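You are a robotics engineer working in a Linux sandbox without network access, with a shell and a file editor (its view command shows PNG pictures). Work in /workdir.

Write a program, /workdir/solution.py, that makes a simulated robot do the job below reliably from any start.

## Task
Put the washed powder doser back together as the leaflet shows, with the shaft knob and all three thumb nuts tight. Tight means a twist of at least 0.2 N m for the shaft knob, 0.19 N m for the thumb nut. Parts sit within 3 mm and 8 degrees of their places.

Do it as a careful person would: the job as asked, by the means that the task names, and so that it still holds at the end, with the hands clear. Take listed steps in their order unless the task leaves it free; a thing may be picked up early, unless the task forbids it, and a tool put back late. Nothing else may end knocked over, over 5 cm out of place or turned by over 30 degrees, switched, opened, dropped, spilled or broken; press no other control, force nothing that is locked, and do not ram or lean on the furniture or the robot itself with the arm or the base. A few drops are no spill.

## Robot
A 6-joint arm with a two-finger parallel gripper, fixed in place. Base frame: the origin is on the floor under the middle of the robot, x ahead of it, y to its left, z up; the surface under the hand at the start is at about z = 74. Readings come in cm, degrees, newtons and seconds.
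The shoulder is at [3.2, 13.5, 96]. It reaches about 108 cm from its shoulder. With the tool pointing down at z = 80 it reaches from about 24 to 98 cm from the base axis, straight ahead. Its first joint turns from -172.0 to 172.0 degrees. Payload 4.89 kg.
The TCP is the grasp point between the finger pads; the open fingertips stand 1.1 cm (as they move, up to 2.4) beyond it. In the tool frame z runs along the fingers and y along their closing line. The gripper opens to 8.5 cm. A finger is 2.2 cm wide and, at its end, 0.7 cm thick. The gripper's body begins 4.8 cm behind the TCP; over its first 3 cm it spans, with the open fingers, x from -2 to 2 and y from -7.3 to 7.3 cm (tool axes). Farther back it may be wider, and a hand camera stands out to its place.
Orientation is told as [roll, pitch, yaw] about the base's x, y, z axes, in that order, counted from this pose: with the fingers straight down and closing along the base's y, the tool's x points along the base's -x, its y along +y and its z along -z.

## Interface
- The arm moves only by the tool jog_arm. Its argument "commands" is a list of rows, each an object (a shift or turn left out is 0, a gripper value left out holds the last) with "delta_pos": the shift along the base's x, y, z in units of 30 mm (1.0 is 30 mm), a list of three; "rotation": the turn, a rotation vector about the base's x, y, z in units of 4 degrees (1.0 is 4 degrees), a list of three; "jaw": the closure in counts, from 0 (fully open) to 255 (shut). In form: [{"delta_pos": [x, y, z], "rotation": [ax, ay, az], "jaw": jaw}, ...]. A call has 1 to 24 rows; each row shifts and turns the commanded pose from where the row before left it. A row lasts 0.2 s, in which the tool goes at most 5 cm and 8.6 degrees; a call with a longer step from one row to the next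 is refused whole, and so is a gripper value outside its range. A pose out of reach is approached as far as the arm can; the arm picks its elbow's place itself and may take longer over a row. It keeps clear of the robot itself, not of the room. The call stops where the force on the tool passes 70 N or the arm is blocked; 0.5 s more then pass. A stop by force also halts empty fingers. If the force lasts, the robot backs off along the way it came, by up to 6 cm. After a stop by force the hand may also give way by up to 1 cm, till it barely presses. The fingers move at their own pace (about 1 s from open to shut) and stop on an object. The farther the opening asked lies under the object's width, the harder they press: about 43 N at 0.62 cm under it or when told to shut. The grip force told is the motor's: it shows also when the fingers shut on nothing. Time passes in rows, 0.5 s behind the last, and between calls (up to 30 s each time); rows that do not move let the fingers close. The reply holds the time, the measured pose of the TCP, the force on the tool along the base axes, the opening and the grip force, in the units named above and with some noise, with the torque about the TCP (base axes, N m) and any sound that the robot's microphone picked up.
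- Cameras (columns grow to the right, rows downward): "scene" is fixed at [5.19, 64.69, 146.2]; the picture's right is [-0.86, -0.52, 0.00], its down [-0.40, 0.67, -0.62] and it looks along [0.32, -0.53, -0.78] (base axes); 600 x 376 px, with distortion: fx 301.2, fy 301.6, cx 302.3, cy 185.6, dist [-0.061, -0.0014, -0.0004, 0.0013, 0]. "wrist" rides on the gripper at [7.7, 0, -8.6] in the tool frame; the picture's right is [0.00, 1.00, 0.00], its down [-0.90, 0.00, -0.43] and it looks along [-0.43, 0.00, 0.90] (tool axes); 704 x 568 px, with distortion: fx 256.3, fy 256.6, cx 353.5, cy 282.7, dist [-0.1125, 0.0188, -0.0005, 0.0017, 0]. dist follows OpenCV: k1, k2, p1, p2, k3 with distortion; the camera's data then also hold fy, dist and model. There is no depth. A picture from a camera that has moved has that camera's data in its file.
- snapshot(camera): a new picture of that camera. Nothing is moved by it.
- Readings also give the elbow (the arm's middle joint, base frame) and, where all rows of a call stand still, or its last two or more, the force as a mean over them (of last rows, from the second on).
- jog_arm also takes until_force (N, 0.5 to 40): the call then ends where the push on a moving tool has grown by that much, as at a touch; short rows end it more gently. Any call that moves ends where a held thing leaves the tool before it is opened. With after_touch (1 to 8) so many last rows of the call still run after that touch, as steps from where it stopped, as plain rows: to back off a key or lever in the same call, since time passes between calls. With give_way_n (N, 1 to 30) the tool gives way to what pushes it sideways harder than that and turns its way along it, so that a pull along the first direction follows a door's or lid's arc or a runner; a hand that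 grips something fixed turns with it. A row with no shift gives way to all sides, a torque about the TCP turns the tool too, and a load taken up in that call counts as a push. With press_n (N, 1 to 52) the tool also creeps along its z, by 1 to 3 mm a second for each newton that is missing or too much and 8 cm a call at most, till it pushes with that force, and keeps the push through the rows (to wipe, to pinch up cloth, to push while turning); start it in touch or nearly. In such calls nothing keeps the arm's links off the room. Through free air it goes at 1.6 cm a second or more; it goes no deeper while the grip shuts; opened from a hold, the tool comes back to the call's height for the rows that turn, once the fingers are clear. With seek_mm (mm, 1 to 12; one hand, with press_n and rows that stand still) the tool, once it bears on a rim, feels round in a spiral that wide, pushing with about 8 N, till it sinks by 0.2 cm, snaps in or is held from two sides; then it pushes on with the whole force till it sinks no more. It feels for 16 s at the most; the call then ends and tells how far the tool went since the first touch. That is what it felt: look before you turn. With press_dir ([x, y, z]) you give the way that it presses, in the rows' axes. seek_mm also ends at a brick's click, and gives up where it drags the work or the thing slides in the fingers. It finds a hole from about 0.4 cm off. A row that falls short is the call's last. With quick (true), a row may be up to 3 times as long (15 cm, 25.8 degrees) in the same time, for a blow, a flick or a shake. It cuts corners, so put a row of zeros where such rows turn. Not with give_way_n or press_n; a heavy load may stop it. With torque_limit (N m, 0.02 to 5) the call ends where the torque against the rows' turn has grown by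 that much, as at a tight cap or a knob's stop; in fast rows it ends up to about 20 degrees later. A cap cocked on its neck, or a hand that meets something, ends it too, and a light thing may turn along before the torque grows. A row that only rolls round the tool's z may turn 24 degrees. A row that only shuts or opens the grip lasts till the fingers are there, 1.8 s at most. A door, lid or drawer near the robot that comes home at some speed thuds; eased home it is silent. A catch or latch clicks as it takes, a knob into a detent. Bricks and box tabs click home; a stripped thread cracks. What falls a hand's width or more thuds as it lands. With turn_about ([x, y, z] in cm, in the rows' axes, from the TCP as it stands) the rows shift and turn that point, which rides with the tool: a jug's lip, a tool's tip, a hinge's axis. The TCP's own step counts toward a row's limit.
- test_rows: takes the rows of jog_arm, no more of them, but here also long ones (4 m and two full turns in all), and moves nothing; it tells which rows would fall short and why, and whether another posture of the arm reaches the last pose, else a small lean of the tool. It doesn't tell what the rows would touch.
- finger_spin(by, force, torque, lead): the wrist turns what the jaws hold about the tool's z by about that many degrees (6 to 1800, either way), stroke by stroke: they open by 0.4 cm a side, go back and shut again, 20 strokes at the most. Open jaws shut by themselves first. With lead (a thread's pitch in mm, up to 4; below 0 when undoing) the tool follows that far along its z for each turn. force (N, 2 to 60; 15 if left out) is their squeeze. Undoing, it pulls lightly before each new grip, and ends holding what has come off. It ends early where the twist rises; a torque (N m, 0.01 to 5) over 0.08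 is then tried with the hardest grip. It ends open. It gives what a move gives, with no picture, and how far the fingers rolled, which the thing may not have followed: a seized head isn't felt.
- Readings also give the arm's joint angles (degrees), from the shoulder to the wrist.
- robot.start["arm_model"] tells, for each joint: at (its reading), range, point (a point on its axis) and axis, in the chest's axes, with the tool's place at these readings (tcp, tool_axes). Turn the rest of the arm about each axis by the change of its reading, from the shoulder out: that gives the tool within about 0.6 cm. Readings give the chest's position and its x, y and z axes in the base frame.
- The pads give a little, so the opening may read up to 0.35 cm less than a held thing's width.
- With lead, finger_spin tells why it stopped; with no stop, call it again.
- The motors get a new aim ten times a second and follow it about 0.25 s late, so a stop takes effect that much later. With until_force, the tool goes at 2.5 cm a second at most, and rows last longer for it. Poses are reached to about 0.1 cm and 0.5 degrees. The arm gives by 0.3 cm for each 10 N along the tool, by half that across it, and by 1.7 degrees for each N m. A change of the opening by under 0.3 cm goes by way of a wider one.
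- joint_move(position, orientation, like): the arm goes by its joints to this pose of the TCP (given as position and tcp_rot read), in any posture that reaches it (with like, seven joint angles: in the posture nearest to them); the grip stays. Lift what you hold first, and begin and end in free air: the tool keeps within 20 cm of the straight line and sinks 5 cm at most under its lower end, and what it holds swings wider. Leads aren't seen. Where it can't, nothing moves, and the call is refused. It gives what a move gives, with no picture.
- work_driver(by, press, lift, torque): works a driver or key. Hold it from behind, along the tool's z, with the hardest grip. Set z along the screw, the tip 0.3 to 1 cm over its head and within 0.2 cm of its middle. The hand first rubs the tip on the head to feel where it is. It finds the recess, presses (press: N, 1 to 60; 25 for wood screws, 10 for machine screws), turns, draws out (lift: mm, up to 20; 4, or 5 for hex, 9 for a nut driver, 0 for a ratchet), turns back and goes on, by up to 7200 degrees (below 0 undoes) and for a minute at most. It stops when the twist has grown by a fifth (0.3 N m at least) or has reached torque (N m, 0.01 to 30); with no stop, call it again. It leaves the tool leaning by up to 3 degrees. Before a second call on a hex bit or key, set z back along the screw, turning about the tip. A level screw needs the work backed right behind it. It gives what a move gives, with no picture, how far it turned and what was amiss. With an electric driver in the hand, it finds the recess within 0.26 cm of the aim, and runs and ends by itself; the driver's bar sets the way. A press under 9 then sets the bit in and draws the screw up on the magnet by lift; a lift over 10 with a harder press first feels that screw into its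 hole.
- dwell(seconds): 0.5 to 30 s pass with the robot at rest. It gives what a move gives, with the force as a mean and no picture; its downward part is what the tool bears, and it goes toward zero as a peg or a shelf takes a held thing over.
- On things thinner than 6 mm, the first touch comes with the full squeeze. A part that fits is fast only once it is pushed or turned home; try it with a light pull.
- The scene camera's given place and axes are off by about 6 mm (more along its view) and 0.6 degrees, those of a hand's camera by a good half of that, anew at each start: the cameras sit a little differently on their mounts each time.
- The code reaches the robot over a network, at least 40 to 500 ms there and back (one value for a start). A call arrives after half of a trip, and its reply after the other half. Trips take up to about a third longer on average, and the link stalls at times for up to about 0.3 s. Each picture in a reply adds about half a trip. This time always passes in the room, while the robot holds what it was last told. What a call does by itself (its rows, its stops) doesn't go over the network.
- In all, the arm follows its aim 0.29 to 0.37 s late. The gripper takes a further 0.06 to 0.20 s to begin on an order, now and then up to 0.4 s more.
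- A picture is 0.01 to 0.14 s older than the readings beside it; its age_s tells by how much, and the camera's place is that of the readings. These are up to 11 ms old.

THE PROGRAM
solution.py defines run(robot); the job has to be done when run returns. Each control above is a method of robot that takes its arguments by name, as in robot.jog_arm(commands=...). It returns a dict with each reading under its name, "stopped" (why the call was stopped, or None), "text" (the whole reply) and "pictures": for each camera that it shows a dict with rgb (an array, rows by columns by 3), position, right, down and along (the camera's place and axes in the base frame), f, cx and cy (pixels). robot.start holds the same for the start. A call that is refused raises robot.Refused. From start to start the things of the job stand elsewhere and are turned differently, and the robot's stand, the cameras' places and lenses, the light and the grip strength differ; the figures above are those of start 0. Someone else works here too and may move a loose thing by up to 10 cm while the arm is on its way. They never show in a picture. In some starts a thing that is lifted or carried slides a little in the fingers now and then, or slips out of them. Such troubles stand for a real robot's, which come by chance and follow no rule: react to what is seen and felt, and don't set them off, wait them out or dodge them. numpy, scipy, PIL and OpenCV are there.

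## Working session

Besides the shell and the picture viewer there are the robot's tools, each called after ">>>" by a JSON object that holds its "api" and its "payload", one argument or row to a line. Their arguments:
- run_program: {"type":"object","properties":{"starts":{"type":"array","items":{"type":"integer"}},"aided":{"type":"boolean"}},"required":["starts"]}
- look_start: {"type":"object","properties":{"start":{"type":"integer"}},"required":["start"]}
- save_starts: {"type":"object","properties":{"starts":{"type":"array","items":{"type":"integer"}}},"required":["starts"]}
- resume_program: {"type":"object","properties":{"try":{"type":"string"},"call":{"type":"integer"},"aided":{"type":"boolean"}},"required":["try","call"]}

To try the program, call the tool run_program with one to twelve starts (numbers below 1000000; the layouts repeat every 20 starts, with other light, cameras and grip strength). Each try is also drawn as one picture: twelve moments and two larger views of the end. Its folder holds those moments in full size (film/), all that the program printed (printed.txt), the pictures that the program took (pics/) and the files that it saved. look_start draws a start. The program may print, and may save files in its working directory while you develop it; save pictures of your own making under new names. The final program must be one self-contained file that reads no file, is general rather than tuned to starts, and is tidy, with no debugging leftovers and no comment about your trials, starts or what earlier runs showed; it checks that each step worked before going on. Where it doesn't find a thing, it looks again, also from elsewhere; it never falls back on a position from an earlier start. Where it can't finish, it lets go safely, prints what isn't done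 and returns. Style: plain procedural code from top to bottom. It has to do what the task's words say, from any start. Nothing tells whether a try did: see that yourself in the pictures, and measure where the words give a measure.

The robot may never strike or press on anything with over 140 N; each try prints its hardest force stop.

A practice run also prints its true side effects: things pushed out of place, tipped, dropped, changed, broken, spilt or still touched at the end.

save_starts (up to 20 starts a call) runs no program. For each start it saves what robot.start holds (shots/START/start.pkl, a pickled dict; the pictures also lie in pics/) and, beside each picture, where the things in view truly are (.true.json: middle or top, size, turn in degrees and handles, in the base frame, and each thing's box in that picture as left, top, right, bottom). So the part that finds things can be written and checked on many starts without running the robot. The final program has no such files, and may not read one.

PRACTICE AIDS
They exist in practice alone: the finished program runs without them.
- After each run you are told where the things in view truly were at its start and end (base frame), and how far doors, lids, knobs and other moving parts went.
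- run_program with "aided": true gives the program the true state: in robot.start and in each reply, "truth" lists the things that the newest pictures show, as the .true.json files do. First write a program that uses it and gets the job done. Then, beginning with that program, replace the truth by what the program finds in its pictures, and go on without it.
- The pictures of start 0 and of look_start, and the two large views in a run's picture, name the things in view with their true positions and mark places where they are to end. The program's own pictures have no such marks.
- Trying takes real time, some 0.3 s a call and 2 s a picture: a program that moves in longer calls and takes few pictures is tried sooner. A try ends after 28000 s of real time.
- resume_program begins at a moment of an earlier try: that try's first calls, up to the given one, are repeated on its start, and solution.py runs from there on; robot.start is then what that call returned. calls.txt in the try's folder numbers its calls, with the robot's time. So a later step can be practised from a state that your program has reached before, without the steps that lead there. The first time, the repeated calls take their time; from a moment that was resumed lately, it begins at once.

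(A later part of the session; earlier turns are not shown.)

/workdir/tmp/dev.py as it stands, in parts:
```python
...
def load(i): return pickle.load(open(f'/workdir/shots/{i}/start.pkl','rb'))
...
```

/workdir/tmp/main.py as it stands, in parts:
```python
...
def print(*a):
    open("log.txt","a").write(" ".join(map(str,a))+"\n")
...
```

```bash
cd /workdir; cat src/j_search.py src/k_fit.py
```

```text
# ---------------------------------------------------------------- looking for what has moved or fallen

# For each part: a colour that it has however it lies, and the radius of the patch that it makes.
PATCHES = {"white disc": ("plain", 6), "blue disc": ("blue", 6), "ring": ("red", 1), "sleeve": ("plain", 1.6),
           "knob": ("plain", 1.3), "wiper": ("green", 1), "nut": ("yellow", 1), "bridge": ("plain", 2),
           "hopper": ("plain", 4), "screen": ("plain", 3.6), "lid": ("yellow", 4)}


def tour():
    """Pictures of the whole table; every tour takes them from other places."""
    stations = [(-20, -45), (2, -45), (2, -15), (-20, -15), (-20, 15), (-20, 42), (0, 42), (0, 15)]
    if S.tours % 2:
        stations = [(-14, -56), (22, -45), (20, -15), (-10, -28), (-26, 0), (-10, 28), (20, 18), (22, 45), (-14, 54)]
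    yaw = heading(S.base[1][:, 0]) + (0, 0, 70, -70)[S.tours % 4]
    S.tours += 1
    return [shoot(place(S.base, (u, v, 32 + 6 * (u > 10))), yaw) for u, v in stations]


def forget_moved(views):
    """Strikes the loose parts off that these views should show and don't."""
    for part in list(S.loose):
        near = [view for view in showing(views, middle_of(part), 4) if apart(view.origin, part.pose[0]) < 32]
        fits = [fit([view], form_of(part), part.pose, (0.1,) * 3 + (1,) * 3, (2, 1.5))
                for view in showing(unhidden(near, middle_of(part), part), middle_of(part), 3)]
        if fits and max(support for _, _, support, _ in fits) < 0.3:
            log("gone", part.kind, part.pose[0].round(1))  #DBG
            S.loose = without(S.loose, part)


def blinded(views, kind):
    """The views without the known things that have this part's colour, and without the room around the table."""
    colour = PATCHES[kind][0]
    alike = [place(part.pose, BODIES[part.kind]) for part in S.loose + S.fitted if PATCHES[part.kind][0] == colour]
    if colour == "plain":
        alike += [place(S.base, BODIES["doser"]), S.holders]
        views = [restricted(view, TABLE, on_table) for view in views]
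    return [masked(view, np.vstack([S.leaflet, *alike]), 0.6) for view in views]


def strange_patches(kind, views, middle, half):
    """Places where something has this part's colour and isn't one of the known things, the likeliest first."""
    (colour, radius), views, grid = PATCHES[kind], blinded(views, kind), plan_grid(middle, half, 0.4)
    far = np.linalg.norm(plan_grid((0, 0), 0.4 * round(radius * 3.5 + 7), 0.4), axis=-1)
    levels, scores = TABLE + min(radius, HEIGHTS[kind] / 2) + np.array([0, 1.5, 3, 4.5, 6.5]), []
    for z in levels:
        values, seen = fused(views, grid, z, colour)
        inside, share = mean_under(values, seen, far < radius)
        around = spread(values, far > 1.4 * radius + 1) / (far > 1.4 * radius + 1).sum()
        scores.append((inside - around) * ramp(share, 0.2, 0.9) - 0.02 * (z - levels[0]))
    score = np.max(scores, 0) * (on_table(grid) > -1)
    return [np.r_[grid[cell], levels[np.argmax(scores, 0)[cell]]]
            for _, cell in peaks_of(score, grid, 0.3, max(3, 1.5 * radius), 6)]


def guessed_lies(kind, views, point):
    """Middles and turns to try: every lie at this point, and those near it that cover the part's colour best."""
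    (colour, radius), body = PATCHES[kind], BODIES[kind][::len(BODIES[kind]) // 70] - MIDDLES[kind]
    maps = [np.where(view.free > 0, colour_map(view, colour), np.uint8(110)) for view in blinded(views, kind)]
    spots, guesses = plan_grid(point, 0.6 * radius + 0.6, 0.1 * radius + 0.1).reshape(-1, 2), []
    for lie in LIES[kind]:
        options = []
        for yaw in range(0, 360, 24) if lie[1] % 180 or kind in ("wiper", "bridge") else (0, 20, 40):
            R = about_z(yaw) @ turn(lie)
            lowest = place(resting(kind, R, point), MIDDLES[kind])[2]
            middles = np.c_[spots, np.full(len(spots), lowest if point[2] < lowest + 1 else point[2])]
            cover = sum(sample(values, project(view, middles[:, None] + body @ R.T)).mean(1)
                        for view, values in zip(views, maps))
            options.append((cover.max(), (middles[cover.argmax()], R)))
            guesses.append((middles.mean(0), R))
        guesses += [guess for _, guess in sorted(options, key=lambda option: -option[0])[:4]]
    return guesses


def rate_lie(kind, views, known, middle, R):
    """Fits a part that has its middle here and is turned like this: how likely it is there, and its pose.

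    A part rests on something, and it isn't inside the table or inside one of the known things.
    """
    pose, _, support, count = fit(views, WHOLES[kind], (middle - R @ MIDDLES[kind], R), (1, 1, 1, 20, 20, 20),
                                  (9, 6, 3.5, 2, 1.5))
    body = place(pose, BODIES[kind])
    gap, beside = body[:, 2].min() - TABLE, known.query(body, distance_upper_bound=2)[0]
    crowded = min(FEET[kind], HEIGHTS[kind] / 2) - known.query(place(pose, MIDDLES[kind]))[0]
    afloat = 0.3 * np.clip(gap - 0.15, 0, 0.3) + 0.2 * (min(gap, beside.min()) > 1)
    sunk = 0.5 * max(0, -gap - 0.15) + max(0, np.mean(beside < 0.3) - 0.15) + 0.3 * ramp(crowded, 0.4, 0.9)
    return support * min(1, count / 50) - afloat - sunk, pose


def recognise(kind, views, middle, R):
    """How a part lies that is seen about here: the support that the pictures give it, and its pose."""
    guesses, views = [(middle, R)] + guessed_lies(kind, views, middle), unhidden(views, middle)
    known = cKDTree(obstacles())
    options = [rate_lie(kind, views, known, *guess) for guess in guesses]
    rolls = [(0, 0, 0), (180, 0, 0)] + [(0, 0, 20), (0, 0, 40)] * (SIDES.get(kind) == 6)
    rolls += [(90, 0, 0), (-90, 0, 0), (0, 0, 180), (0, 180, 0)] * (kind == "wiper")
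    for (_, pose), roll in product(sorted(options, key=lambda option: -option[0])[:3], rolls):
        options.append(rate_lie(kind, views, known, place(pose, MIDDLES[kind]), pose[1] @ turn(roll)))
    support, pose = best_of(options)
    log("recognise", kind, middle.round(1), "->", place(pose, MIDDLES[kind]).round(1), "tilt", round(tilt_of(pose[1])), round(support, 2))  #DBG
    return support, normalised(kind, pose)


def inspect(kind, pose):
    """Looks closely at what seems to be a part of this kind, and notes it as loose if it is one.

    It takes better signs where a part seemed to be before and couldn't be gripped.
    """
    middle = place(pose, MIDDLES[kind])
    views = views_around(middle, 16 + 2 * PATCHES[kind][1])
    support, pose = recognise(kind, views, middle, pose[1])
    if support < 0.7 and apart(place(pose, MIDDLES[kind]), middle) > 1:
        support, pose = recognise(kind, views, place(pose, MIDDLES[kind]), pose[1])
    part = SimpleNamespace(kind=kind, pose=pose, slack=FREE)
    if tilt_of(pose[1]) < 8 and abs(pose[0][2] - TABLE) < 0.3 and kind != "wiper":
        part.pose, part.slack = level_pose(*pose[0][:2], TABLE, heading(pose[1][:, 0])), table_slack(kind)
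    found = support > 0.55 + 0.12 * sum(apart(middle_of(part), point) < 2 for point in S.phantoms)
    if found:
        S.loose.append(part)
    return found


def hunt(kind, views, middle, half):
    """Follows up all that these views show of a part that is missed, the surest signs first."""
    upright = [(place(pose, MIDDLES[kind]), pose[1]) for _, pose in spot(kind, views, middle, half)
               if not any(overlap(kind, pose, part) for part in S.loose + S.fitted)]
    doubts = []
    for point, R in upright[:4] + [(point, np.eye(3)) for point in strange_patches(kind, views, middle, half)]:
        if missed(kind):
            support, pose = recognise(kind, showing(views, point, 3), point, R)
            if support > 0.7:
                inspect(kind, pose)
            elif support > 0.25:
                doubts.append((support, pose))
    for _, pose in sorted(doubts, key=lambda doubt: -doubt[0])[:3]:
        if missed(kind):
            inspect(kind, pose)


def lies_on_things(kind, middle):
    """Middles and turns with which a part may have come to rest on the known things around this point."""
    def cells(points):
        return tuple(np.clip(np.rint(2 * (points[:, :2] - middle[:2])).astype(int) + 60, 0, 120).T)

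    points, levels = obstacles(), np.full((121, 121), TABLE)
    np.maximum.at(levels, cells(points), points[:, 2])
    spots = plan_grid(middle, 13.5, max(1.5, 0.5 * PATCHES[kind][1])).reshape(-1, 2)
    covered = cKDTree(points[points[:, 2] < TABLE + 6, :2]).query(spots)[0] < 0.6
    for lie in LIES[kind] + [(0, 45, 0)] * (kind == "sleeve"):
        for yaw in range(0, 360, 36) if lie[1] % 180 or kind in ("wiper", "bridge") else (0,):
            R = about_z(yaw) @ turn(lie)
            body = (BODIES[kind] - MIDDLES[kind]) @ R.T
            for spot in spots[covered]:
                yield np.r_[spot, np.percentile(levels[cells(spot + body[:, :2])] - body[:, 2], 90)], R


def comb(kind, middle):
    """Looks for a part by its outline alone, on the things around this point where its colour doesn't stand out."""
    guesses, known = list(lies_on_things(kind, middle)), cKDTree(obstacles())
    views = views_around(middle + 4 * UP, 24) if guesses else []
    rough = [fit(views, WHOLES[kind], (at - R @ MIDDLES[kind], R), (1, 1, 1, 20, 20, 20), (9, 4)) for at, R in guesses]
    options = [rate_lie(kind, views, known, place(pose, MIDDLES[kind]), pose[1])
               for pose, _, _, _ in sorted(rough, key=lambda result: -result[2] * min(result[3], 100))[:300]]
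    for _ in range(3):
        support, pose = best_of(options)
        log("comb", kind, round(support, 2), pose and place(pose, MIDDLES[kind]).round(1), pose and round(tilt_of(pose[1])))  #DBG
        if support < 0.4 or inspect(kind, pose):
            break
        options = [option for option in options if apart(*(place(p, MIDDLES[kind]) for p in (option[1], pose))) > 2]


def look_again(views, middle, half):
    """Brings the list of loose parts up to date by these views."""
    forget_moved(views)
    for kind in COUNTS:
        if missed(kind):
            hunt(kind, views, middle, half)
    if not any(missed(kind) for kind in ("knob", "wiper")):
        map_holders(views)
    log("missed", {kind: missed(kind) for kind in COUNTS if missed(kind)})  #DBG
# ---------------------------------------------------------------- screwing

TIGHT = {"knob": 0.2, "nut": 0.19}
PITCH = 0.125


def roll_rows(angle, pace):
    """Rows that turn the tool about its own axis, clockwise from above."""
    count = max(1, int(np.ceil(abs(angle) / pace)))
    return [row(rotation=S.aim[1][:, 2] * angle / count)] * count


def start_thread(seat):
    """Turns the held knob or nut onto its stud; a light pull tells whether the thread has taken it."""
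    move(above(S.aim, -0.15))
    grip, angle = compose(invert(seat), S.aim), min(300, twist(*S.aim) + 155)
    poses = [compose(compose(seat, level_pose(0, 0, 0, -a)), grip) for a in np.linspace(0, angle, int(angle / 8) + 2)]
    stopped = jog([row(b[0] - a[0], turn_vector(b[1] @ a[1].T)) for a, b in zip(poses, poses[1:])] + [row()] * 2)
    log("first turn", stopped, round(angle), S.force, S.reply["wrist_torque"], S.width)  #DBG
    return not stopped and advance(UP, 0.7, 5, 0.1) and holding()


def turning_pose(part):
    """The tool's pose at the start of a stroke on a knob or nut, which sinks as it is turned."""
    width, height = GRIPS[part.kind]
    level = max(0, 0.75 - PITCH * part.turned / 360)
    p, R = compose(part.pose, ((level + height + tip_depth(width)) * UP, FINGERS_DOWN))
    return p, R @ about_z(twist(p, R) - 160)


def regrip(part):
    """Opens, turns back and takes a new hold of a knob or nut."""
    width = GRIPS[part.kind][0]
    jog([jaw_row(width + 1.1)] + roll_rows(twist(*S.aim) - 160, 23) + [row()])
    steady()
    jog(rows_between(S.aim, turning_pose(part), 0.5) + [row(), jaw_row(0)])
    if abs(S.width - width) > 0.5:
        open_to(width + 1.1)
        move(above(S.aim, 5), step=1.5)
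        S.fitted = without(S.fitted, part)
        raise Hitch("it came off its stud")


def torque_in(reply):
    """The twist with which the held thing resists the tool's turn."""
    return -np.dot(reply["wrist_torque"], S.R[:, 2])


def tighten(part):
    """Turns on in small steps till the part is well over tight or the fingers keep slipping."""
    slipped = 0
    for count in range(60):
        if twist(*S.aim) < -155:
            regrip(part)
        jog(roll_rows(3, 3))
        torque = torque_in(S.reply)
        if torque > max(part.torque, TIGHT[part.kind]):
            part.torque = max(part.torque, (torque + torque_in(S.robot.dwell(seconds=0.5))) / 2)
        log("step", round(torque, 2), round(part.torque, 3), S.width, round(twist(*S.aim)), S.reply.get("heard", ""))  #DBG
        slipped += 3 * (slipped > 0 or torque > 0.14)
        if part.torque > TIGHT[part.kind] + 0.1 or slipped > 130 or count > 15 and not slipped:
            break
    return slipped > 0


def is_tight(part):
    return part.kind not in SCREWED or part.torque > TIGHT[part.kind] + 0.03


def screw_down(part):
    """Runs a started knob or nut down its thread, stroke by stroke, and tightens it."""
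    tries = 0
    for _ in range(14):
        regrip(part)
        start = twist(*S.aim)
        stopped = jog(roll_rows(315, 15 if part.turned > 1700 else 23) + [row()], torque_limit=0.12)
        part.turned += start - twist(*S.aim)
        log("stroke", bool(stopped), round(part.turned), S.force, S.reply["wrist_torque"], S.width, S.reply["finger_force"])  #DBG
        if stopped or part.turned > 2800:
            tries += tighten(part)
        if is_tight(part) or tries > 2:
            break
    open_to(GRIPS[part.kind][0] + 1.1)
    go(pulled_in(above(S.aim, 7)), step=1.5)
    log("screwed", part.kind, round(part.torque, 3), round(part.turned))  #DBG


def screw_again(part):
    """Comes back to a knob or nut that is on its stud and not tight yet."""
    open_to(GRIPS[part.kind][0] + 1.1)
    travel(pulled_in(above(turning_pose(part), 5)))
    go(above(turning_pose(part), 2.2))
    screw_down(part)
    if not is_tight(part):
        raise Hitch("it doesn't get tight")


# ---------------------------------------------------------------- fitting a part

SEATED = {**SHAPES, "screen": shape(circle(0.68, 3, 3, LIGHT))}
IN_HAND = {**SHAPES, **{kind: shape(SHAPES[kind].edges, pieces=WHOLES[kind].pieces) for kind in ("sleeve", "hopper")}}


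def measure_in_hand(loosely):
    """Measures where the held part is in the fingers: slid down at most or, loosely, shifted and turned too."""
    view, form, held = look(), IN_HAND[S.held.kind], invert(S.grip.pose)
    origin, axes = compose(invert(view.tool), (view.origin, view.axes))
    views, pads = [SimpleNamespace(**{**vars(view), "origin": origin, "axes": axes})], (tip_depth(S.width) - 0.5) * UP
    slack, starts = (0.05, 0.05, 0.4, 0, 0.7, 3), [(0, 0.6, 0)]
    if loosely:
        slack, starts = (0.3, 0.3, 0.3, 0.7, 3, 3), product((-0.5, 0, 0.5), (-0.6, 0, 0.6), (-10, 0, 10))
    fits = [fit(views, form, held, slack, (7, 4, 2.5, 1.5))]
    for x, z, pitch in starts if fits[0][2] < 0.55 else ():
        slid = compose((pads + (x, 0, z) - turn([0, pitch, 0]) @ pads, turn([0, pitch, 0])), held)
        fits.append(fit(views, form, slid, slack, (7, 4, 2.5, 1.5)))
    pose, _, support, _ = max(fits, key=lambda result: result[2] + 0.15 * (result is fits[0]))
    log("in hand", np.r_[pose[0] - held[0], turn_vector(pose[1] @ held[1].T)].round(2), round(support, 2), "w", S.width)  #DBG
    if support > 0.45:
        S.grip.pose = invert(pose)


def turn_stack(angle):
    """Notes that the discs and all between them have turned on the shaft; returns that turn as a pose."""
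    turning = compose(compose(S.base, level_pose(0, 0, 0, angle)), invert(S.base))
    for part in S.fitted:
        part.pose = compose(turning, part.pose)
    return turning


def measure_stack(view):
    """Measures how the white disc is turned in its play, by its empty pockets and the sleeves in the others."""
    disc, filled = fitted("white disc")[0], len(fitted("sleeve"))
    form = shape(*[circle(1.645, 0.1, 0.9, PALE, at, True) for at in POCKETS[filled:]],
                 *[circle(radius, 4.57, 4.57, LIGHT, at, radius < 1.5)
                   for at in POCKETS[:filled] for radius in (1.6, 1.37)])
    pose, _, support, _ = fit([view], form, disc.pose, (0.1, 0.1, 0, 0, 0, 3))
    log("stack", place(invert(S.base), pose[0]).round(2), round(heading(pose[1][:, 0]) - heading(S.base[1][:, 0]), 2), round(support, 2))  #DBG
    if support > 0.4:
        turn_stack(turn_vector(pose[1] @ disc.pose[1].T)[2])


def square_stack():
    """Turns the blue disc, which is seated and still held, and all under it to the middle of their play."""
    off = wrap(heading(S.R @ S.grip.pose[1][0]) - heading(S.base[1][:, 0]), 60)
    log("square", round(off, 2))  #DBG
    if abs(off) > 0.4:
        move(compose(turn_stack(-off), S.aim), rest=1)


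def push_home(kind, seat):
    """Lowers the held part onto its seat, more firmly and feeling round where it snags; tells whether it got there."""
    def excess():
        return compose((S.p, S.R), invert(S.grip.pose))[0] - seat[0]

    gentle = kind == "wiper"
    met = advance(-UP, excess()[2] + 0.7, 6 if gentle else 8, 0.3)
    log("lowered", met, excess().round(2), S.force, S.reply["wrist_torque"])  #DBG
    start = above(S.aim, 0.5)
    for offset in six_round(0.2) + six_round(0.4, 30) if kind == "hopper" else ():
        if excess()[2] > 2 and holding():
            move(above(S.aim, 0.5), compose(level_pose(*offset, 0), start))
            met = advance(-UP, excess()[2] + 0.7, 8, 0.3)
            log("pecked", met, excess().round(2), S.force, S.reply["wrist_torque"])  #DBG
    if met and abs(excess()[2]) < 0.2:
        return holding()
    if excess()[2] > (0.4 if gentle else 0.2) and holding():
        met = advance(-UP, excess()[2] + 0.8, 9 if gentle else 16, 0.15)
        log("pushed", met, excess().round(2), S.force, S.reply["wrist_torque"])  #DBG
    if excess()[2] > 0.5 and holding():
        jog([row()] * 3, press_n=9 if gentle else 12, seek_mm=4, press_dir=[0, 0, -1])
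        log("seek", excess().round(2), S.force)  #DBG
        met = advance(-UP, max(0, excess()[2]) + 0.8, 8, 0.15)
        log("pushed", met, excess().round(2), S.force, S.reply["wrist_torque"])  #DBG
    if not (holding() and (met or S.force[2] > 4)):
        return False
    measure_in_hand(True)
    log("home", excess().round(2))  #DBG
    return excess()[2] < 0.5 and np.hypot(*excess()[:2]) < 0.45


def is_seated(part, doubt=0.0):
    """Looks whether the part fitted last sits where it belongs, from the side too if need be; else strikes it off."""
    views, least = [look()], doubt + (0.28 if part.kind in ("ring", "knob") else 0.42)
    if part.kind in ("white disc", "ring", "sleeve"):
        measure_stack(views[0])
    for _ in range(2):
        pose, _, support, _ = fit(views, SEATED[part.kind], part.pose, (0.3, 0.3, 0.3, 0, 0, 3), (7, 4, 2.5, 1.5))
        shift = pose[0] - part.pose[0]
        log("seated", shift.round(2), turn_vector(pose[1] @ part.pose[1].T).round(2), round(support, 2))  #DBG
        if support > least and np.hypot(*shift[:2]) < 0.3 and shift[2] < 0.5 + 0.5 * (not is_tight(part)):
            return True
        views = views_around(part.pose[0] + UP, 18, (-70, 70)) if len(views) == 1 else views
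    S.fitted = without(S.fitted, part)
    return False


def on_seat(kind, seat):
    return SimpleNamespace(kind=kind, pose=seat, turned=300, torque=0)


def put(seat):
    """Fits the held part on its seat."""
    kind, scene = S.held.kind, seat_scene(seat)
    _, pose = plan_setting(kind, S.grip, seat, scene)
    S.focus = None
    for attempt in range(3 if pose else 0):
        travel(above(compose(pose, S.grip.pose), ENTRIES[kind] + 1.6))
        if not holding():
            raise Hitch("it slipped out of the fingers")
        measure_in_hand(kind in ("wiper", "bridge", "hopper") or attempt > 0)
        tool = compose(pose, S.grip.pose)
        log("put", kind, attempt, round(ease(tool, S.grip, 0.55, scene, 0.5, ENTRIES[kind]), 2), tool[0].round(2))  #DBG
        if ease(tool, S.grip, 0.55, scene, 0.5, ENTRIES[kind]) < -1.5:
            raise Hitch("it sits badly in the fingers")
        go(above(tool, ENTRIES[kind] + 0.7))
        if kind in SCREWED:
            met = advance(-UP, ENTRIES[kind] + 0.5, 4, 0.3)
            log("touch", met, (S.p - tool[0]).round(2))  #DBG
            if met and holding() and start_thread(pose):
                break
        elif push_home(kind, pose):
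            break
        if advance(UP, tool[0][2] + ENTRIES[kind] + 1.6 - S.aim[0][2], 25) and holding():
            let_go(0.55)
            raise Hitch("it jammed on its way in")
    else:
        raise Hitch("it doesn't go onto its seat")
    part, S.focus = on_seat(kind, seat), seat[0]
    S.fitted.append(part)
    if kind in SCREWED:
        S.held = None
        screw_down(part)
    else:
        if kind == "blue disc":
            square_stack()
        let_go(0.55)
    if not (part.turned > 1500 and is_tight(part) or is_seated(part)):
        raise Hitch("it doesn't sit where it belongs")
```

```bash
cd /workdir; cat src/z_run.py tmp/dbg.py; cat tmp/lg.sh tmp/tr.sh tmp/show.py tmp/dev.py
```

```text
# ---------------------------------------------------------------- the job

def find_doser(start):
    """Finds the doser, first in the pictures at the start, else from other places."""
    views = [make_view(start["pictures"]["scene"]), make_view(start["pictures"]["wrist"], S.width)]
    _, base = best_of(spot_doser(view, (55, -10), 62) for view in views)
    move((np.r_[S.p[:2], max(S.p[2], TABLE + 39)], S.R))
    places = [S.pivot + 55 * about_z(bearing)[:, 0] for bearing in (0, -45, 45, -90, 90)]
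    for middle in ([base[0]] if base else []) + places:
        bearing = heading(middle - S.pivot)
        go(pulled_in(camera_at(np.r_[middle[:2], TABLE] + about_z(bearing) @ (-12, 0, 47), bearing)))
        view = look()
        score, base = spot_doser(view, middle, 45)
        log("doser", round(score, 2))  #DBG
        if score > 0.4:
            S.base = base if base[1][:, 0] @ (base[0] - S.pivot) > 0 else (base[0], base[1] @ about_z(180))
            return view
    raise Hitch("the doser wasn't found")


def survey(start):
    """Measures the doser, sets the hand camera right by it, and finds the parts and fixtures around it."""
    views = [find_doser(start)] + tour()
    for side, back, lean in ((-110, 4, 0), (-60, 13, 25), (0, 4, 0), (60, 13, 25), (110, 4, 0)):
        views.append(shoot(place(S.base, about_z(side) @ (-back, 0, 25)), heading(S.base[1][:, 0]) + side, lean))
    S.base, S.mount, support, _ = fit(views, SHAPES["doser"], S.base, (1, 1, 0, 0, 0, 3),
                                      (16, 12, 8, 5, 3, 2, 1.5), (0.5,) * 6)
    log("base", S.base[0].round(2), heading(S.base[1][:, 0]).round(2), S.mount.round(3), round(support, 2))  #DBG
    if support < 0.4:
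        raise Hitch("the doser couldn't be measured")
    S.calibrated = True
    for view in views:
        view.free = free_of_gripper(view)
    find_parts(views, S.base[0], 66)
    log("missed", {kind: missed(kind) for kind in COUNTS if missed(kind)})  #DBG
    map_table(views)
    map_holders(views)
    if any(missed(kind) for kind in COUNTS):
        look_again(tour(), S.base[0], 66)


def free_hand():
    """Sets down on the table what the hand still holds."""
    jog([row()] * 4)
    if holding():
        _, pose = plan_laying(S.held, S.grip)
        if pose is None:
            raise Hitch("there is no place to set it down")
        lay_down(pose)
    S.held = None


def regroup(kind, step):
    """After a hitch: frees the hand, and looks what has become of the things where it happened."""
    free_hand()
    S.focus = np.r_[(S.p if S.focus is None else S.focus)[:2], TABLE]
    near_seat = len(S.fitted) == step and apart(S.focus, seat_of(kind)[0]) < 8
    if near_seat and missed(kind):
        S.fitted.append(on_seat(kind, seat_of(kind)))
        is_seated(S.fitted[-1], 0.05)
    look_again(views_around(S.focus, 32), S.focus, 40)
    if near_seat and missed(kind) and len(S.fitted) == step:
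        inspect(kind, above(seat_of(kind), 0.5))
    if missed(kind):
        look_again(tour(), S.base[0], 66)
    for middle in [S.base[0]] + [S.focus] * (apart(S.focus, S.base[0]) > 10):
        if missed(kind):
            comb(kind, middle)


def prospect(part):
    """How well a loose part will be gripped where it is once the parts before it are fitted: rating and seat."""
    loose, done, later = S.loose, S.fitted, ORDER[len(ORDER) - ORDER[::-1].index(part.kind):]
    S.loose, S.fitted = [other for other in loose if other.kind in later], list(done)
    for kind in ORDER[len(done):-len(later) - 1]:
        S.fitted.append(on_seat(kind, seat_of(kind)))
    seat = seat_of(part.kind)
    rating = plan_grip(part, seat)[0]
    S.loose, S.fitted = loose, done
    return rating, seat


def make_room():
    """Sets a low part aside that the discs would hem in; tells whether there was one."""
    for part in S.loose:
        if part.kind in ("knob", "wiper", "nut", "bridge") and apart(part.pose[0], S.base[0]) < 19:
            rating, seat = prospect(part)
            detour, grip, pose = plan_detour(part, seat) if rating < 0.3 else (-np.inf, None, None)
            log("prospect", part.kind, round(rating, 2), round(detour, 2))  #DBG
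            if detour > max(rating + 0.4, 0.2):
                take(part, grip)
                lay_down(pose)
                return True
    return False


def fit_next(kind):
    """Fits the part of this kind that is easiest to take, or first brings one upright and within reach."""
    parts = sorted([part for part in S.loose if part.kind == kind], key=lambda part: apart(part.pose[0], S.base[0]))
    if not parts:
        S.phantoms = []
        raise Hitch("it wasn't found")
    seat, best = seat_of(kind), (-np.inf, None, None)
    for part in parts:
        if standing(part.pose) and best[0] < 1:
            best = best_of([best, (*plan_grip(part, seat), part)])
    rating, grip, part = best
    log("plan", kind, round(rating, 2))  #DBG
    if rating < 0.2 + 0.3 * min(S.hitches, 2):
        detour = best_of((*plan_detour(part, seat), part) for part in parts)
        log("detour", round(detour[0], 2))  #DBG
        if detour[0] > rating + 0.2:
            _, grip, pose, part = detour
            take(part, grip)
            lay_down(pose)
            return
    if grip is None:
        S.focus, S.loose = middle_of(parts[0]), without(S.loose, parts[0])
        S.phantoms.append(S.focus)
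        raise Hitch("there is no way to grip it")
    take(part, grip)
    put(seat)


def install(kind):
    """Keeps at one step of the leaflet till it is done."""
    step, troubled, S.hitches, S.tried, S.phantoms = len(S.fitted), False, 0, [], []
    for _ in range(18):
        try:
            if troubled:
                regroup(kind, step)
            troubled = False
            if len(S.fitted) == step:
                if not (kind in ("white disc", "blue disc") and S.hitches < 2 and make_room()):
                    fit_next(kind)
            elif not is_tight(S.fitted[step]):
                screw_again(S.fitted[step])
        except (Hitch, S.robot.Refused) as hitch:
            print(f"{kind}: {hitch}")
            log("HITCH", kind, hitch, S.p.round(1), S.width)  #DBG
            S.hitches, troubled = S.hitches + 1, True
        if len(S.fitted) > step and is_tight(S.fitted[step]) and not troubled or S.hitches > 6:
            break
    if len(S.fitted) == step:
        raise Hitch(f"the {kind} couldn't be fitted")


def stand_clear():
    """Leaves the hand empty and well clear of everything."""
    try:
        free_hand()
    except (Hitch, S.robot.Refused):
        if holding():
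            advance(-UP, S.p[2] - TABLE - 3, 4)
            open_to(S.width + SPARE)
    jog(rows_between(S.aim, pulled_in(above(S.aim, max(0, TABLE + 38 - S.aim[0][2]))), 4))


def run(robot):
    S.robot, S.mount, S.calibrated, S.focus, S.tours = robot, np.zeros(6), False, None, 0
    S.loose, S.fitted, S.phantoms, S.held = [], [], [], None
    S.leaflet, S.holders = np.empty((0, 3)), np.empty((0, 3))
    S.pivot = np.add(robot.start["arm_model"]["point"][0], robot.start["chest position"])
    note(robot.start)
    aim_anew()
    try:
        survey(robot.start)
        for kind in ORDER:
            checkpoint()  #DBG
            install(kind)
    except (Hitch, robot.Refused) as hitch:
        print(f"Stopped: {hitch}.")
    checkpoint()  #DBG
    stand_clear()
    undone = [f"the {part.kind} may not be tight" for part in S.fitted if not is_tight(part)]
    undone += [f"the {kind} isn't fitted" for kind in ORDER[len(S.fitted):]]
    print("Not done: " + ", ".join(undone) + "." if undone else "The doser is assembled.")


# ---- development hooks
import pickle, base64, traceback, os
np.set_printoptions(suppress=True, linewidth=200)
CALLS = [0]; SHOTS = []; LAST = [""]; TRUTH = []
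def log(*a):
    LAST[0] = " ".join(map(str, a))
    with open("log.txt", "a") as f: f.write(f"[{CALLS[0]} t{S.reply['time_s']:.0f} p{len(SHOTS)}] " + LAST[0].replace("\n", " | ") + "\n")
def state():
    return {k: v for k, v in vars(S).items() if k not in ("robot", "reply", "p", "R", "width", "force", "joints")}
def checkpoint():
    pickle.dump(state(), open(f"state_{CALLS[0]}.pkl", "wb")); log("CHECKPOINT", len(S.fitted))
class Spy:
    def __init__(self, robot): self.r = robot; self.start = robot.start; self.Refused = robot.Refused
    def __getattr__(self, name):
        def call(**kw):
            reply = getattr(self.r, name)(**kw); CALLS[0] += 1
            if reply.get('truth'): TRUTH[:] = reply['truth']
            if name == "snapshot":
                for cam, pic in reply["pictures"].items():
                    SHOTS.append(dict(cam=cam, pic={**pic, "rgb": cv2.imencode(".png", pic["rgb"])[1]}, width=S.width, call=CALLS[0], truth=reply.get("truth"),
                        held=getattr(S.held, "kind", None), grip=getattr(getattr(S, "grip", None), "pose", None), loose=[(q.kind, q.pose) for q in S.loose], fitted=[(q.kind, q.pose) for q in S.fitted], mount=S.mount, p=S.p, R=S.R))
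                    pickle.dump(SHOTS[-1], open(f"shot_{len(SHOTS):03d}.pkl", "wb")); SHOTS[-1] = None
            with open("trace.txt", "a") as f:
                f.write(f"{CALLS[0]} {name} {len(kw.get('commands', []))} { {k: v for k, v in kw.items() if k != 'commands'} } " + reply["text"].replace("\n", " | ") + "\n")
            return reply
        return call
MAIN = [run]
def run(robot):
    try: MAIN[0](Spy(robot))
    except Exception:
        log("EXC", traceback.format_exc()); print(traceback.format_exc()[-400:])
#!/bin/bash
# lg.sh run start from to : log lines ; tr for trace
awk -v a=$3 -v b=$4 '{n=substr($1,2)+0; if(n>=a&&n<=b)print}' /workdir/runs/$1_start$2/log.txt | grep -v -E "steady|CHECK| step | stroke " | cut -c1-${5:-150}
#!/bin/bash
awk -v a=$3 -v b=$4 '{if($1>=a&&$1<=b)print}' /workdir/runs/$1_start$2/trace.txt | sed -e 's/joint angles.*chest axes[^|]*//' -e 's/time_s/t/; s/position/p/; s/tcp_rot/r/; s/ft_force/f/; s/wrist_torque/tq/; s/finger_force/ff/; s/mean force[^|]*|//' | cut -c1-260
exec(open('/workdir/tmp/dev.py').read())
# show.py run k1 k2 ... : crops of shots with the gripper mask's outline
run=sys.argv[1]; ims=[]
for k in sys.argv[2:]:
    if '_' in k: run=k; continue
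    v=shot(run,int(k)); im=np.ascontiguousarray(draw(v,[]))
    if v.on_wrist: cv2.drawContours(im,cv2.findContours(v.free.astype(np.uint8),cv2.RETR_LIST,cv2.CHAIN_APPROX_NONE)[0],-1,(255,120,0),1); im=im[:480,92:612].copy()
    cv2.putText(im,k,(5,20),0,.7,(255,0,255),2); ims.append(im)
sheet(ims,min(len(ims),4 if len(ims)>6 else 3))
import sys, glob, pickle, json, types, time
import numpy as np, cv2
np.set_printoptions(suppress=True,precision=3,linewidth=200)
src=''.join(open(f).read() for f in sorted(glob.glob('/workdir/src/*.py')))
open('/workdir/tmp/cat.py','w').write(src)
exec(compile(src,'/workdir/tmp/cat.py','exec'))
S.mount=np.zeros(6); S.calibrated=False; S.held=None
def log(*a): print(*a)
def load(i): return pickle.load(open(f'/workdir/shots/{i}/start.pkl','rb'))
def truth(i):
    seen={}
    for c in ['scene','wrist']:
        for t in json.load(open(f'/workdir/shots/{i}/pics/000_{c}.true.json'))['things']: seen[(t['name'],tuple(t['centre']))]=t
    return list(seen.values())
def sheet(ims,cols,name='/workdir/tmp/v.png'):
    ims=[np.clip(i,0,255).astype(np.uint8) for i in ims]
    h=max(i.shape[0] for i in ims); w=max(i.shape[1] for i in ims)
    ims=[cv2.copyMakeBorder(i,0,h-i.shape[0],0,w-i.shape[1],cv2.BORDER_CONSTANT) for i in ims]
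    while len(ims)%cols: ims.append(np.zeros_like(ims[0]))
    cv2.imwrite(name,np.vstack([np.hstack(ims[k:k+cols]) for k in range(0,len(ims),cols)])[:,:,::-1])
S.pivot=np.array([6.,0,96])
def survey(i):
    f=sorted(glob.glob(f'/workdir/runs/*_start{i}/survey.pkl'))[-1]
    return pickle.load(open(f,'rb'))
def draw(v,items,s=1,crop=None):
    im=cv2.resize(np.clip(255*(v.image/255)**.8,0,255).astype(np.uint8),None,fx=s,fy=s,interpolation=cv2.INTER_CUBIC)
    for form,pose in items:
        for q in visible_edges(v,form,pose,S.mount)[1]: cv2.circle(im,tuple(((q+.5)*s*16-8).astype(int)),int(8*min(s,2)),(255,0,255),-1,cv2.LINE_AA,4)
    if crop is not None:
        x,y,h=crop; im=cv2.getRectSubPix(im,(int(2*h*s),int(2*h*s)),(float(x*s),float(y*s)))
    return im
CAL=pickle.load(open('/workdir/tmp/cal.pkl','rb'))
NAMES={'white dosing disc':'white disc','blue dosing disc':'blue disc','dosing sleeve':'sleeve','spacer ring':'ring','powder wiper':'wiper','hopper bridge':'bridge','steel hopper':'hopper','lump screen':'screen','hopper lid':'lid','shaft knob':'knob','thumb nut':'nut'}
def setup(i):
    base,out=survey(i)
    S.base,S.mount=CAL[i]; S.calibrated=True
    views=[make_view(o['pic'],o['r']['width']) for o in out]
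    seen={}
    for o in out:
        for t in o['truth'] or []:
            if t['name'] in NAMES: seen[(t['name'],round(t['centre'][0]),round(t['centre'][1]))]=t
    return views,list(seen.values())
def shot(run,k):
    d=pickle.load(open(glob.glob(f'/workdir/runs/{run}/shot_{k:03d}.pkl')[0],'rb'))
    S.mount=d['mount']; S.calibrated=True
    v=make_view({**d['pic'],'rgb':cv2.imdecode(d['pic']['rgb'],1)},d['width'] if d['cam']=='wrist' else None); v.d=d
    return v
def state(run,k=-1):
    f=sorted(glob.glob(f'/workdir/runs/{run}/state_*.pkl'),key=lambda f:int(f.split('_')[-1][:-4]))[k]
    vars(S).update(pickle.load(open(f,'rb')))
def upgrade():
    if hasattr(S,'fixtures'):
        f=S.fixtures; hold=(np.abs(f[:,2]-TABLE-np.round(f[:,2]-TABLE))>.05); S.holders=f[hold]; S.leaflet=f[~hold]; del S.fixtures
    S.tours=0
_state=state
def state(run,k=-1):
    if hasattr(S,'table'): del S.table
    _state(run,k)
    if hasattr(S,'table'): S.outline=ConvexHull(S.table.points).equations
_up=upgrade
def upgrade():
    _up()
    if hasattr(S,'table'): S.outline=ConvexHull(S.table.points).equations
S.tried=[]; S.hitches=0
def cap():
    h=[p for p in S.loose if p.kind=="hopper"]
    S.holders=S.holders[(S.holders[:,2]<TABLE+2)|(np.linalg.norm(S.holders[:,:2]-h[0].pose[0][:2],axis=1)<6 if h else False)]
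_up2=upgrade
def upgrade():
    _up2()
    if not hasattr(S,'table'): S.outline=ConvexHull(place(S.base,[(u,v,0) for u in (-32,38) for v in (-64,64)])[:,:2]).equations
S.phantoms=[]
def load_state(run,call):
    fs=sorted(glob.glob(f'/workdir/runs/{run}/state_*.pkl'),key=lambda f:int(f.split('_')[-1][:-4]))
    f=[f for f in fs if int(f.split('_')[-1][:-4])<=call][-1]; vars(S).update(pickle.load(open(f,'rb')))
```

```bash
cd /workdir; grep -l "robot's body" runs/*/trace.txt | head -20; grep -h "robot's body" runs/*/trace.txt | cut -c1-520 | head -12; cat tmp/ed.py; python3 - <<'E'
import pickle
d=pickle.load(open('/workdir/shots/0/start.pkl','rb'))
print(d['arm_model'])
E
```

```text
runs/016_start8/trace.txt
runs/022_start11/trace.txt
runs/022_start14/trace.txt
runs/022_start2/trace.txt
runs/023_start11/trace.txt
runs/024_start11/trace.txt
runs/025_start8/trace.txt
runs/026_start8/trace.txt
417 jog_arm 24 {} time_s: 1083.2 | position: [45.0, -3.95, 88.56] | tcp_rot: [-0.2, -34.7, -14.8] | ft_force: [0.9, 0.8, -0.4] | wrist_torque: [-0.01, -0.01, 0.03] | width: 3.81 | finger_force: 0.0 | joint angles: [-32.2, -4.2, 0.0, 159.0, 188.3, 80.3, -14.4] | elbow: [3.49, 2.58, 138.49] | out of reach, approached as far as the arm can: row 22 (row 22: the arm would meet the robot's body; short by 1.6 cm and 0.0 degrees) | joints allow a turn about the tool's z of: [190.0, -160.0] | chest position: [0.02, 0.01, 95
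46 jog_arm 9 {} time_s: 121.6 | position: [9.42, -51.77, 105.9] | tcp_rot: [179.8, 68.0, 119.9] | ft_force: [-0.3, 0.6, 1.0] | wrist_torque: [0.03, 0.0, -0.04] | width: 4.67 | finger_force: 0.0 | joint angles: [-89.0, 62.4, 0.0, 42.0, -10.4, 116.8, 11.7] | elbow: [7.62, -37.68, 115.91] | out of reach, approached as far as the arm can: row 6 (row 6: the arm would meet the robot's body; short by 0.9 cm and 0.0 degrees) | joints allow a turn about the tool's z of: [0.0, -30.0] | chest position: [0.0, 0.01, 95.99] | ch
56 jog_arm 7 {} time_s: 151.4 | position: [4.05, -43.5, 91.9] | tcp_rot: [0.0, 0.2, -174.1] | ft_force: [0.1, -0.3, 0.8] | wrist_torque: [0.01, -0.01, -0.04] | width: 4.67 | finger_force: 0.1 | joint angles: [-110.6, -1.1, 0.0, 125.9, 124.8, 89.8, 63.5] | elbow: [6.93, 0.62, 138.49] | out of reach, approached as far as the arm can: row 2 (row 2: the arm would meet the robot's body; short by 0.4 cm and 8.0 degrees) | joints allow a turn about the tool's z of: [110.0, -230.0] | chest position: [0.0, 0.01, 95.99] | ch
65 jog_arm 7 {} time_s: 175.7 | position: [4.05, -43.43, 91.99] | tcp_rot: [0.1, 0.1, -172.6] | ft_force: [-0.6, -0.6, -0.5] | wrist_torque: [0.0, -0.01, -0.02] | width: 4.67 | finger_force: 0.1 | joint angles: [-110.6, -1.2, 0.0, 125.9, 124.7, 89.9, 62.1] | elbow: [7.0, 0.49, 138.35] | out of reach, approached as far as the arm can: row 2 (row 2: the arm would meet the robot's body; short by 0.4 cm and 8.0 degrees) | joints allow a turn about the tool's z of: [0.0, -230.0] | chest position: [0.0, 0.01, 95.99] | ch
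74 jog_arm 7 {} time_s: 199.7 | position: [4.09, -43.55, 92.0] | tcp_rot: [0.1, 0.0, -169.4] | ft_force: [-0.8, 0.4, -0.2] | wrist_torque: [-0.01, 0.0, 0.02] | width: 4.67 | finger_force: 0.1 | joint angles: [-110.5, -1.1, 0.0, 125.8, 124.8, 89.9, 59.0] | elbow: [6.76, 0.37, 138.49] | out of reach, approached as far as the arm can: row 1 (row 1: the arm would meet the robot's body; short by 0.3 cm and 5.0 degrees) | joints allow a turn about the tool's z of: [110.0, -230.0] | chest position: [0.0, 0.01, 95.99] | ch
83 jog_arm 7 {} time_s: 224.0 | position: [4.04, -43.49, 91.92] | tcp_rot: [0.1, 0.2, -169.1] | ft_force: [-0.1, 0.4, -0.6] | wrist_torque: [-0.01, 0.04, 0.02] | width: 4.67 | finger_force: 0.0 | joint angles: [-110.6, -1.0, 0.0, 125.8, 124.8, 89.8, 58.5] | elbow: [6.91, 0.32, 138.73] | out of reach, approached as far as the arm can: row 1 (row 1: the arm would meet the robot's body; short by 0.3 cm and 5.0 degrees) | joints allow a turn about the tool's z of: [110.0, -230.0] | chest position: [0.0, 0.01, 95.99] | 
92 jog_arm 7 {} time_s: 248.2 | position: [4.2, -43.39, 91.89] | tcp_rot: [-0.2, -0.1, -176.9] | ft_force: [-0.1, 0.1, -0.2] | wrist_torque: [0.02, -0.02, 0.03] | width: 4.67 | finger_force: 0.0 | joint angles: [-110.2, -1.1, 0.0, 125.9, 124.6, 90.2, 66.6] | elbow: [6.82, 0.41, 138.3] | out of reach, approached as far as the arm can: row 2 (row 2: the arm would meet the robot's body; short by 0.3 cm and 6.0 degrees) | joints allow a turn about the tool's z of: [100.0, -240.0] | chest position: [0.0, 0.01, 95.99] | 
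101 jog_arm 7 {} time_s: 272.1 | position: [4.08, -43.43, 92.06] | tcp_rot: [0.1, 0.2, -169.0] | ft_force: [0.3, 0.5, 0.6] | wrist_torque: [-0.04, 0.01, -0.04] | width: 4.67 | finger_force: 0.1 | joint angles: [-110.6, -1.3, 0.0, 125.8, 124.5, 89.8, 58.4] | elbow: [6.91, 0.73, 138.33] | out of reach, approached as far as the arm can: row 1 (row 1: the arm would meet the robot's body; short by 0.3 cm and 5.0 degrees) | joints allow a turn about the tool's z of: [0.0, -230.0] | chest position: [0.0, 0.01, 95.99] | ch
110 jog_arm 7 {} time_s: 296.7 | position: [3.94, -43.51, 91.82] | tcp_rot: [-0.1, -0.1, -170.4] | ft_force: [-0.7, 0.1, -0.4] | wrist_torque: [0.0, 0.0, 0.01] | width: 4.67 | finger_force: 0.1 | joint angles: [-110.6, -0.9, 0.0, 125.8, 124.9, 90.1, 59.8] | elbow: [6.8, 0.33, 138.55] | out of reach, approached as far as the arm can: row 1 (row 1: the arm would meet the robot's body; short by 0.2 cm and 4.0 degrees) | joints allow a turn about the tool's z of: [110.0, -230.0] | chest position: [0.0, 0.01, 95.99] | c
119 jog_arm 7 {} time_s: 320.8 | position: [4.09, -43.46, 92.04] | tcp_rot: [0.1, 0.0, -171.6] | ft_force: [-0.2, 0.3, 0.4] | wrist_torque: [0.02, 0.02, 0.02] | width: 4.67 | finger_force: 0.1 | joint angles: [-110.5, -1.3, 0.0, 125.9, 124.7, 89.9, 61.2] | elbow: [6.91, 0.47, 138.21] | out of reach, approached as far as the arm can: row 1 (row 1: the arm would meet the robot's body; short by 0.2 cm and 3.0 degrees) | joints allow a turn about the tool's z of: [110.0, -230.0] | chest position: [0.0, 0.01, 95.99] | c
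128 jog_arm 7 {} time_s: 345.6 | position: [4.09, -43.41, 91.85] | tcp_rot: [-0.1, -0.2, -177.3] | ft_force: [-0.3, 0.3, -0.4] | wrist_torque: [0.01, 0.03, 0.01] | width: 4.67 | finger_force: 0.0 | joint angles: [-110.4, -1.1, 0.0, 126.0, 124.9, 90.2, 67.0] | elbow: [6.83, 0.58, 138.46] | out of reach, approached as far as the arm can: row 2 (row 2: the arm would meet the robot's body; short by 0.3 cm and 5.0 degrees) | joints allow a turn about the tool's z of: [0.0, -240.0] | chest position: [0.0, 0.01, 95.99] | 
141 jog_arm 5 {} time_s: 372.8 | position: [9.55, -50.86, 103.87] | tcp_rot: [-177.2, 69.5, 153.4] | ft_force: [0.8, 0.1, 0.0] | wrist_torque: [0.01, -0.02, 0.0] | width: 1.38 | finger_force: 20.5 | joint angles: [-81.1, 54.5, 0.0, 60.8, -5.8, 137.2, 24.8] | elbow: [11.81, -34.09, 120.79] | out of reach, approached as far as the arm can: row 3 (row 3: the arm would meet the robot's body; short by 0.6 cm and 2.0 degrees) | joints allow a turn about the tool's z of: [0.0, -60.0] | chest position: [0.0, 0.01, 95.99] |
def sub(p,a,b):
    p='/workdir/'+(p if '/' in p else 'src/'+p); s=open(p).read(); assert s.count(a)==1,(p,a,s.count(a)); open(p,'w').write(s.replace(a,b))
{'at': [11.68, -3.09, 0.0, 94.77, 91.72, 90.02, 11.65], 'range': [[-170.0, 170.0], [-95.0, 112.0], [0.0, 0.0], [2.0, 164.0], [-66.0, 273.0], [-170.0, 170.0], [-175.0, 175.0]], 'point': [[6.0, 0.0, 0.0], [3.21, 13.51, 0.0], [3.21, 13.51, 0.0], [3.61, 0.22, 42.44], [41.98, 8.15, 41.29], [39.41, 20.59, 41.29], [49.21, 22.61, 31.3]], 'axis': [[0.0, 0.0, 1.0], [-0.2024, 0.9793, 0.0], [0.0, 0.0, 0.0], [-0.2024, 0.9793, 0.0], [0.2024, -0.9793, 0.0], [-0.9793, -0.2024, -0.0007], [0.0008, -0.0002, -1.0]], 'slides': [False, False, False, False, False, False, False], 'tcp': [49.22, 22.61, 17.09], 'tool_axes':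 [[-1.0, -0.0005, -0.0008], [-0.0005, 1.0, -0.0002], [0.0008, -0.0002, -1.0]]}
```

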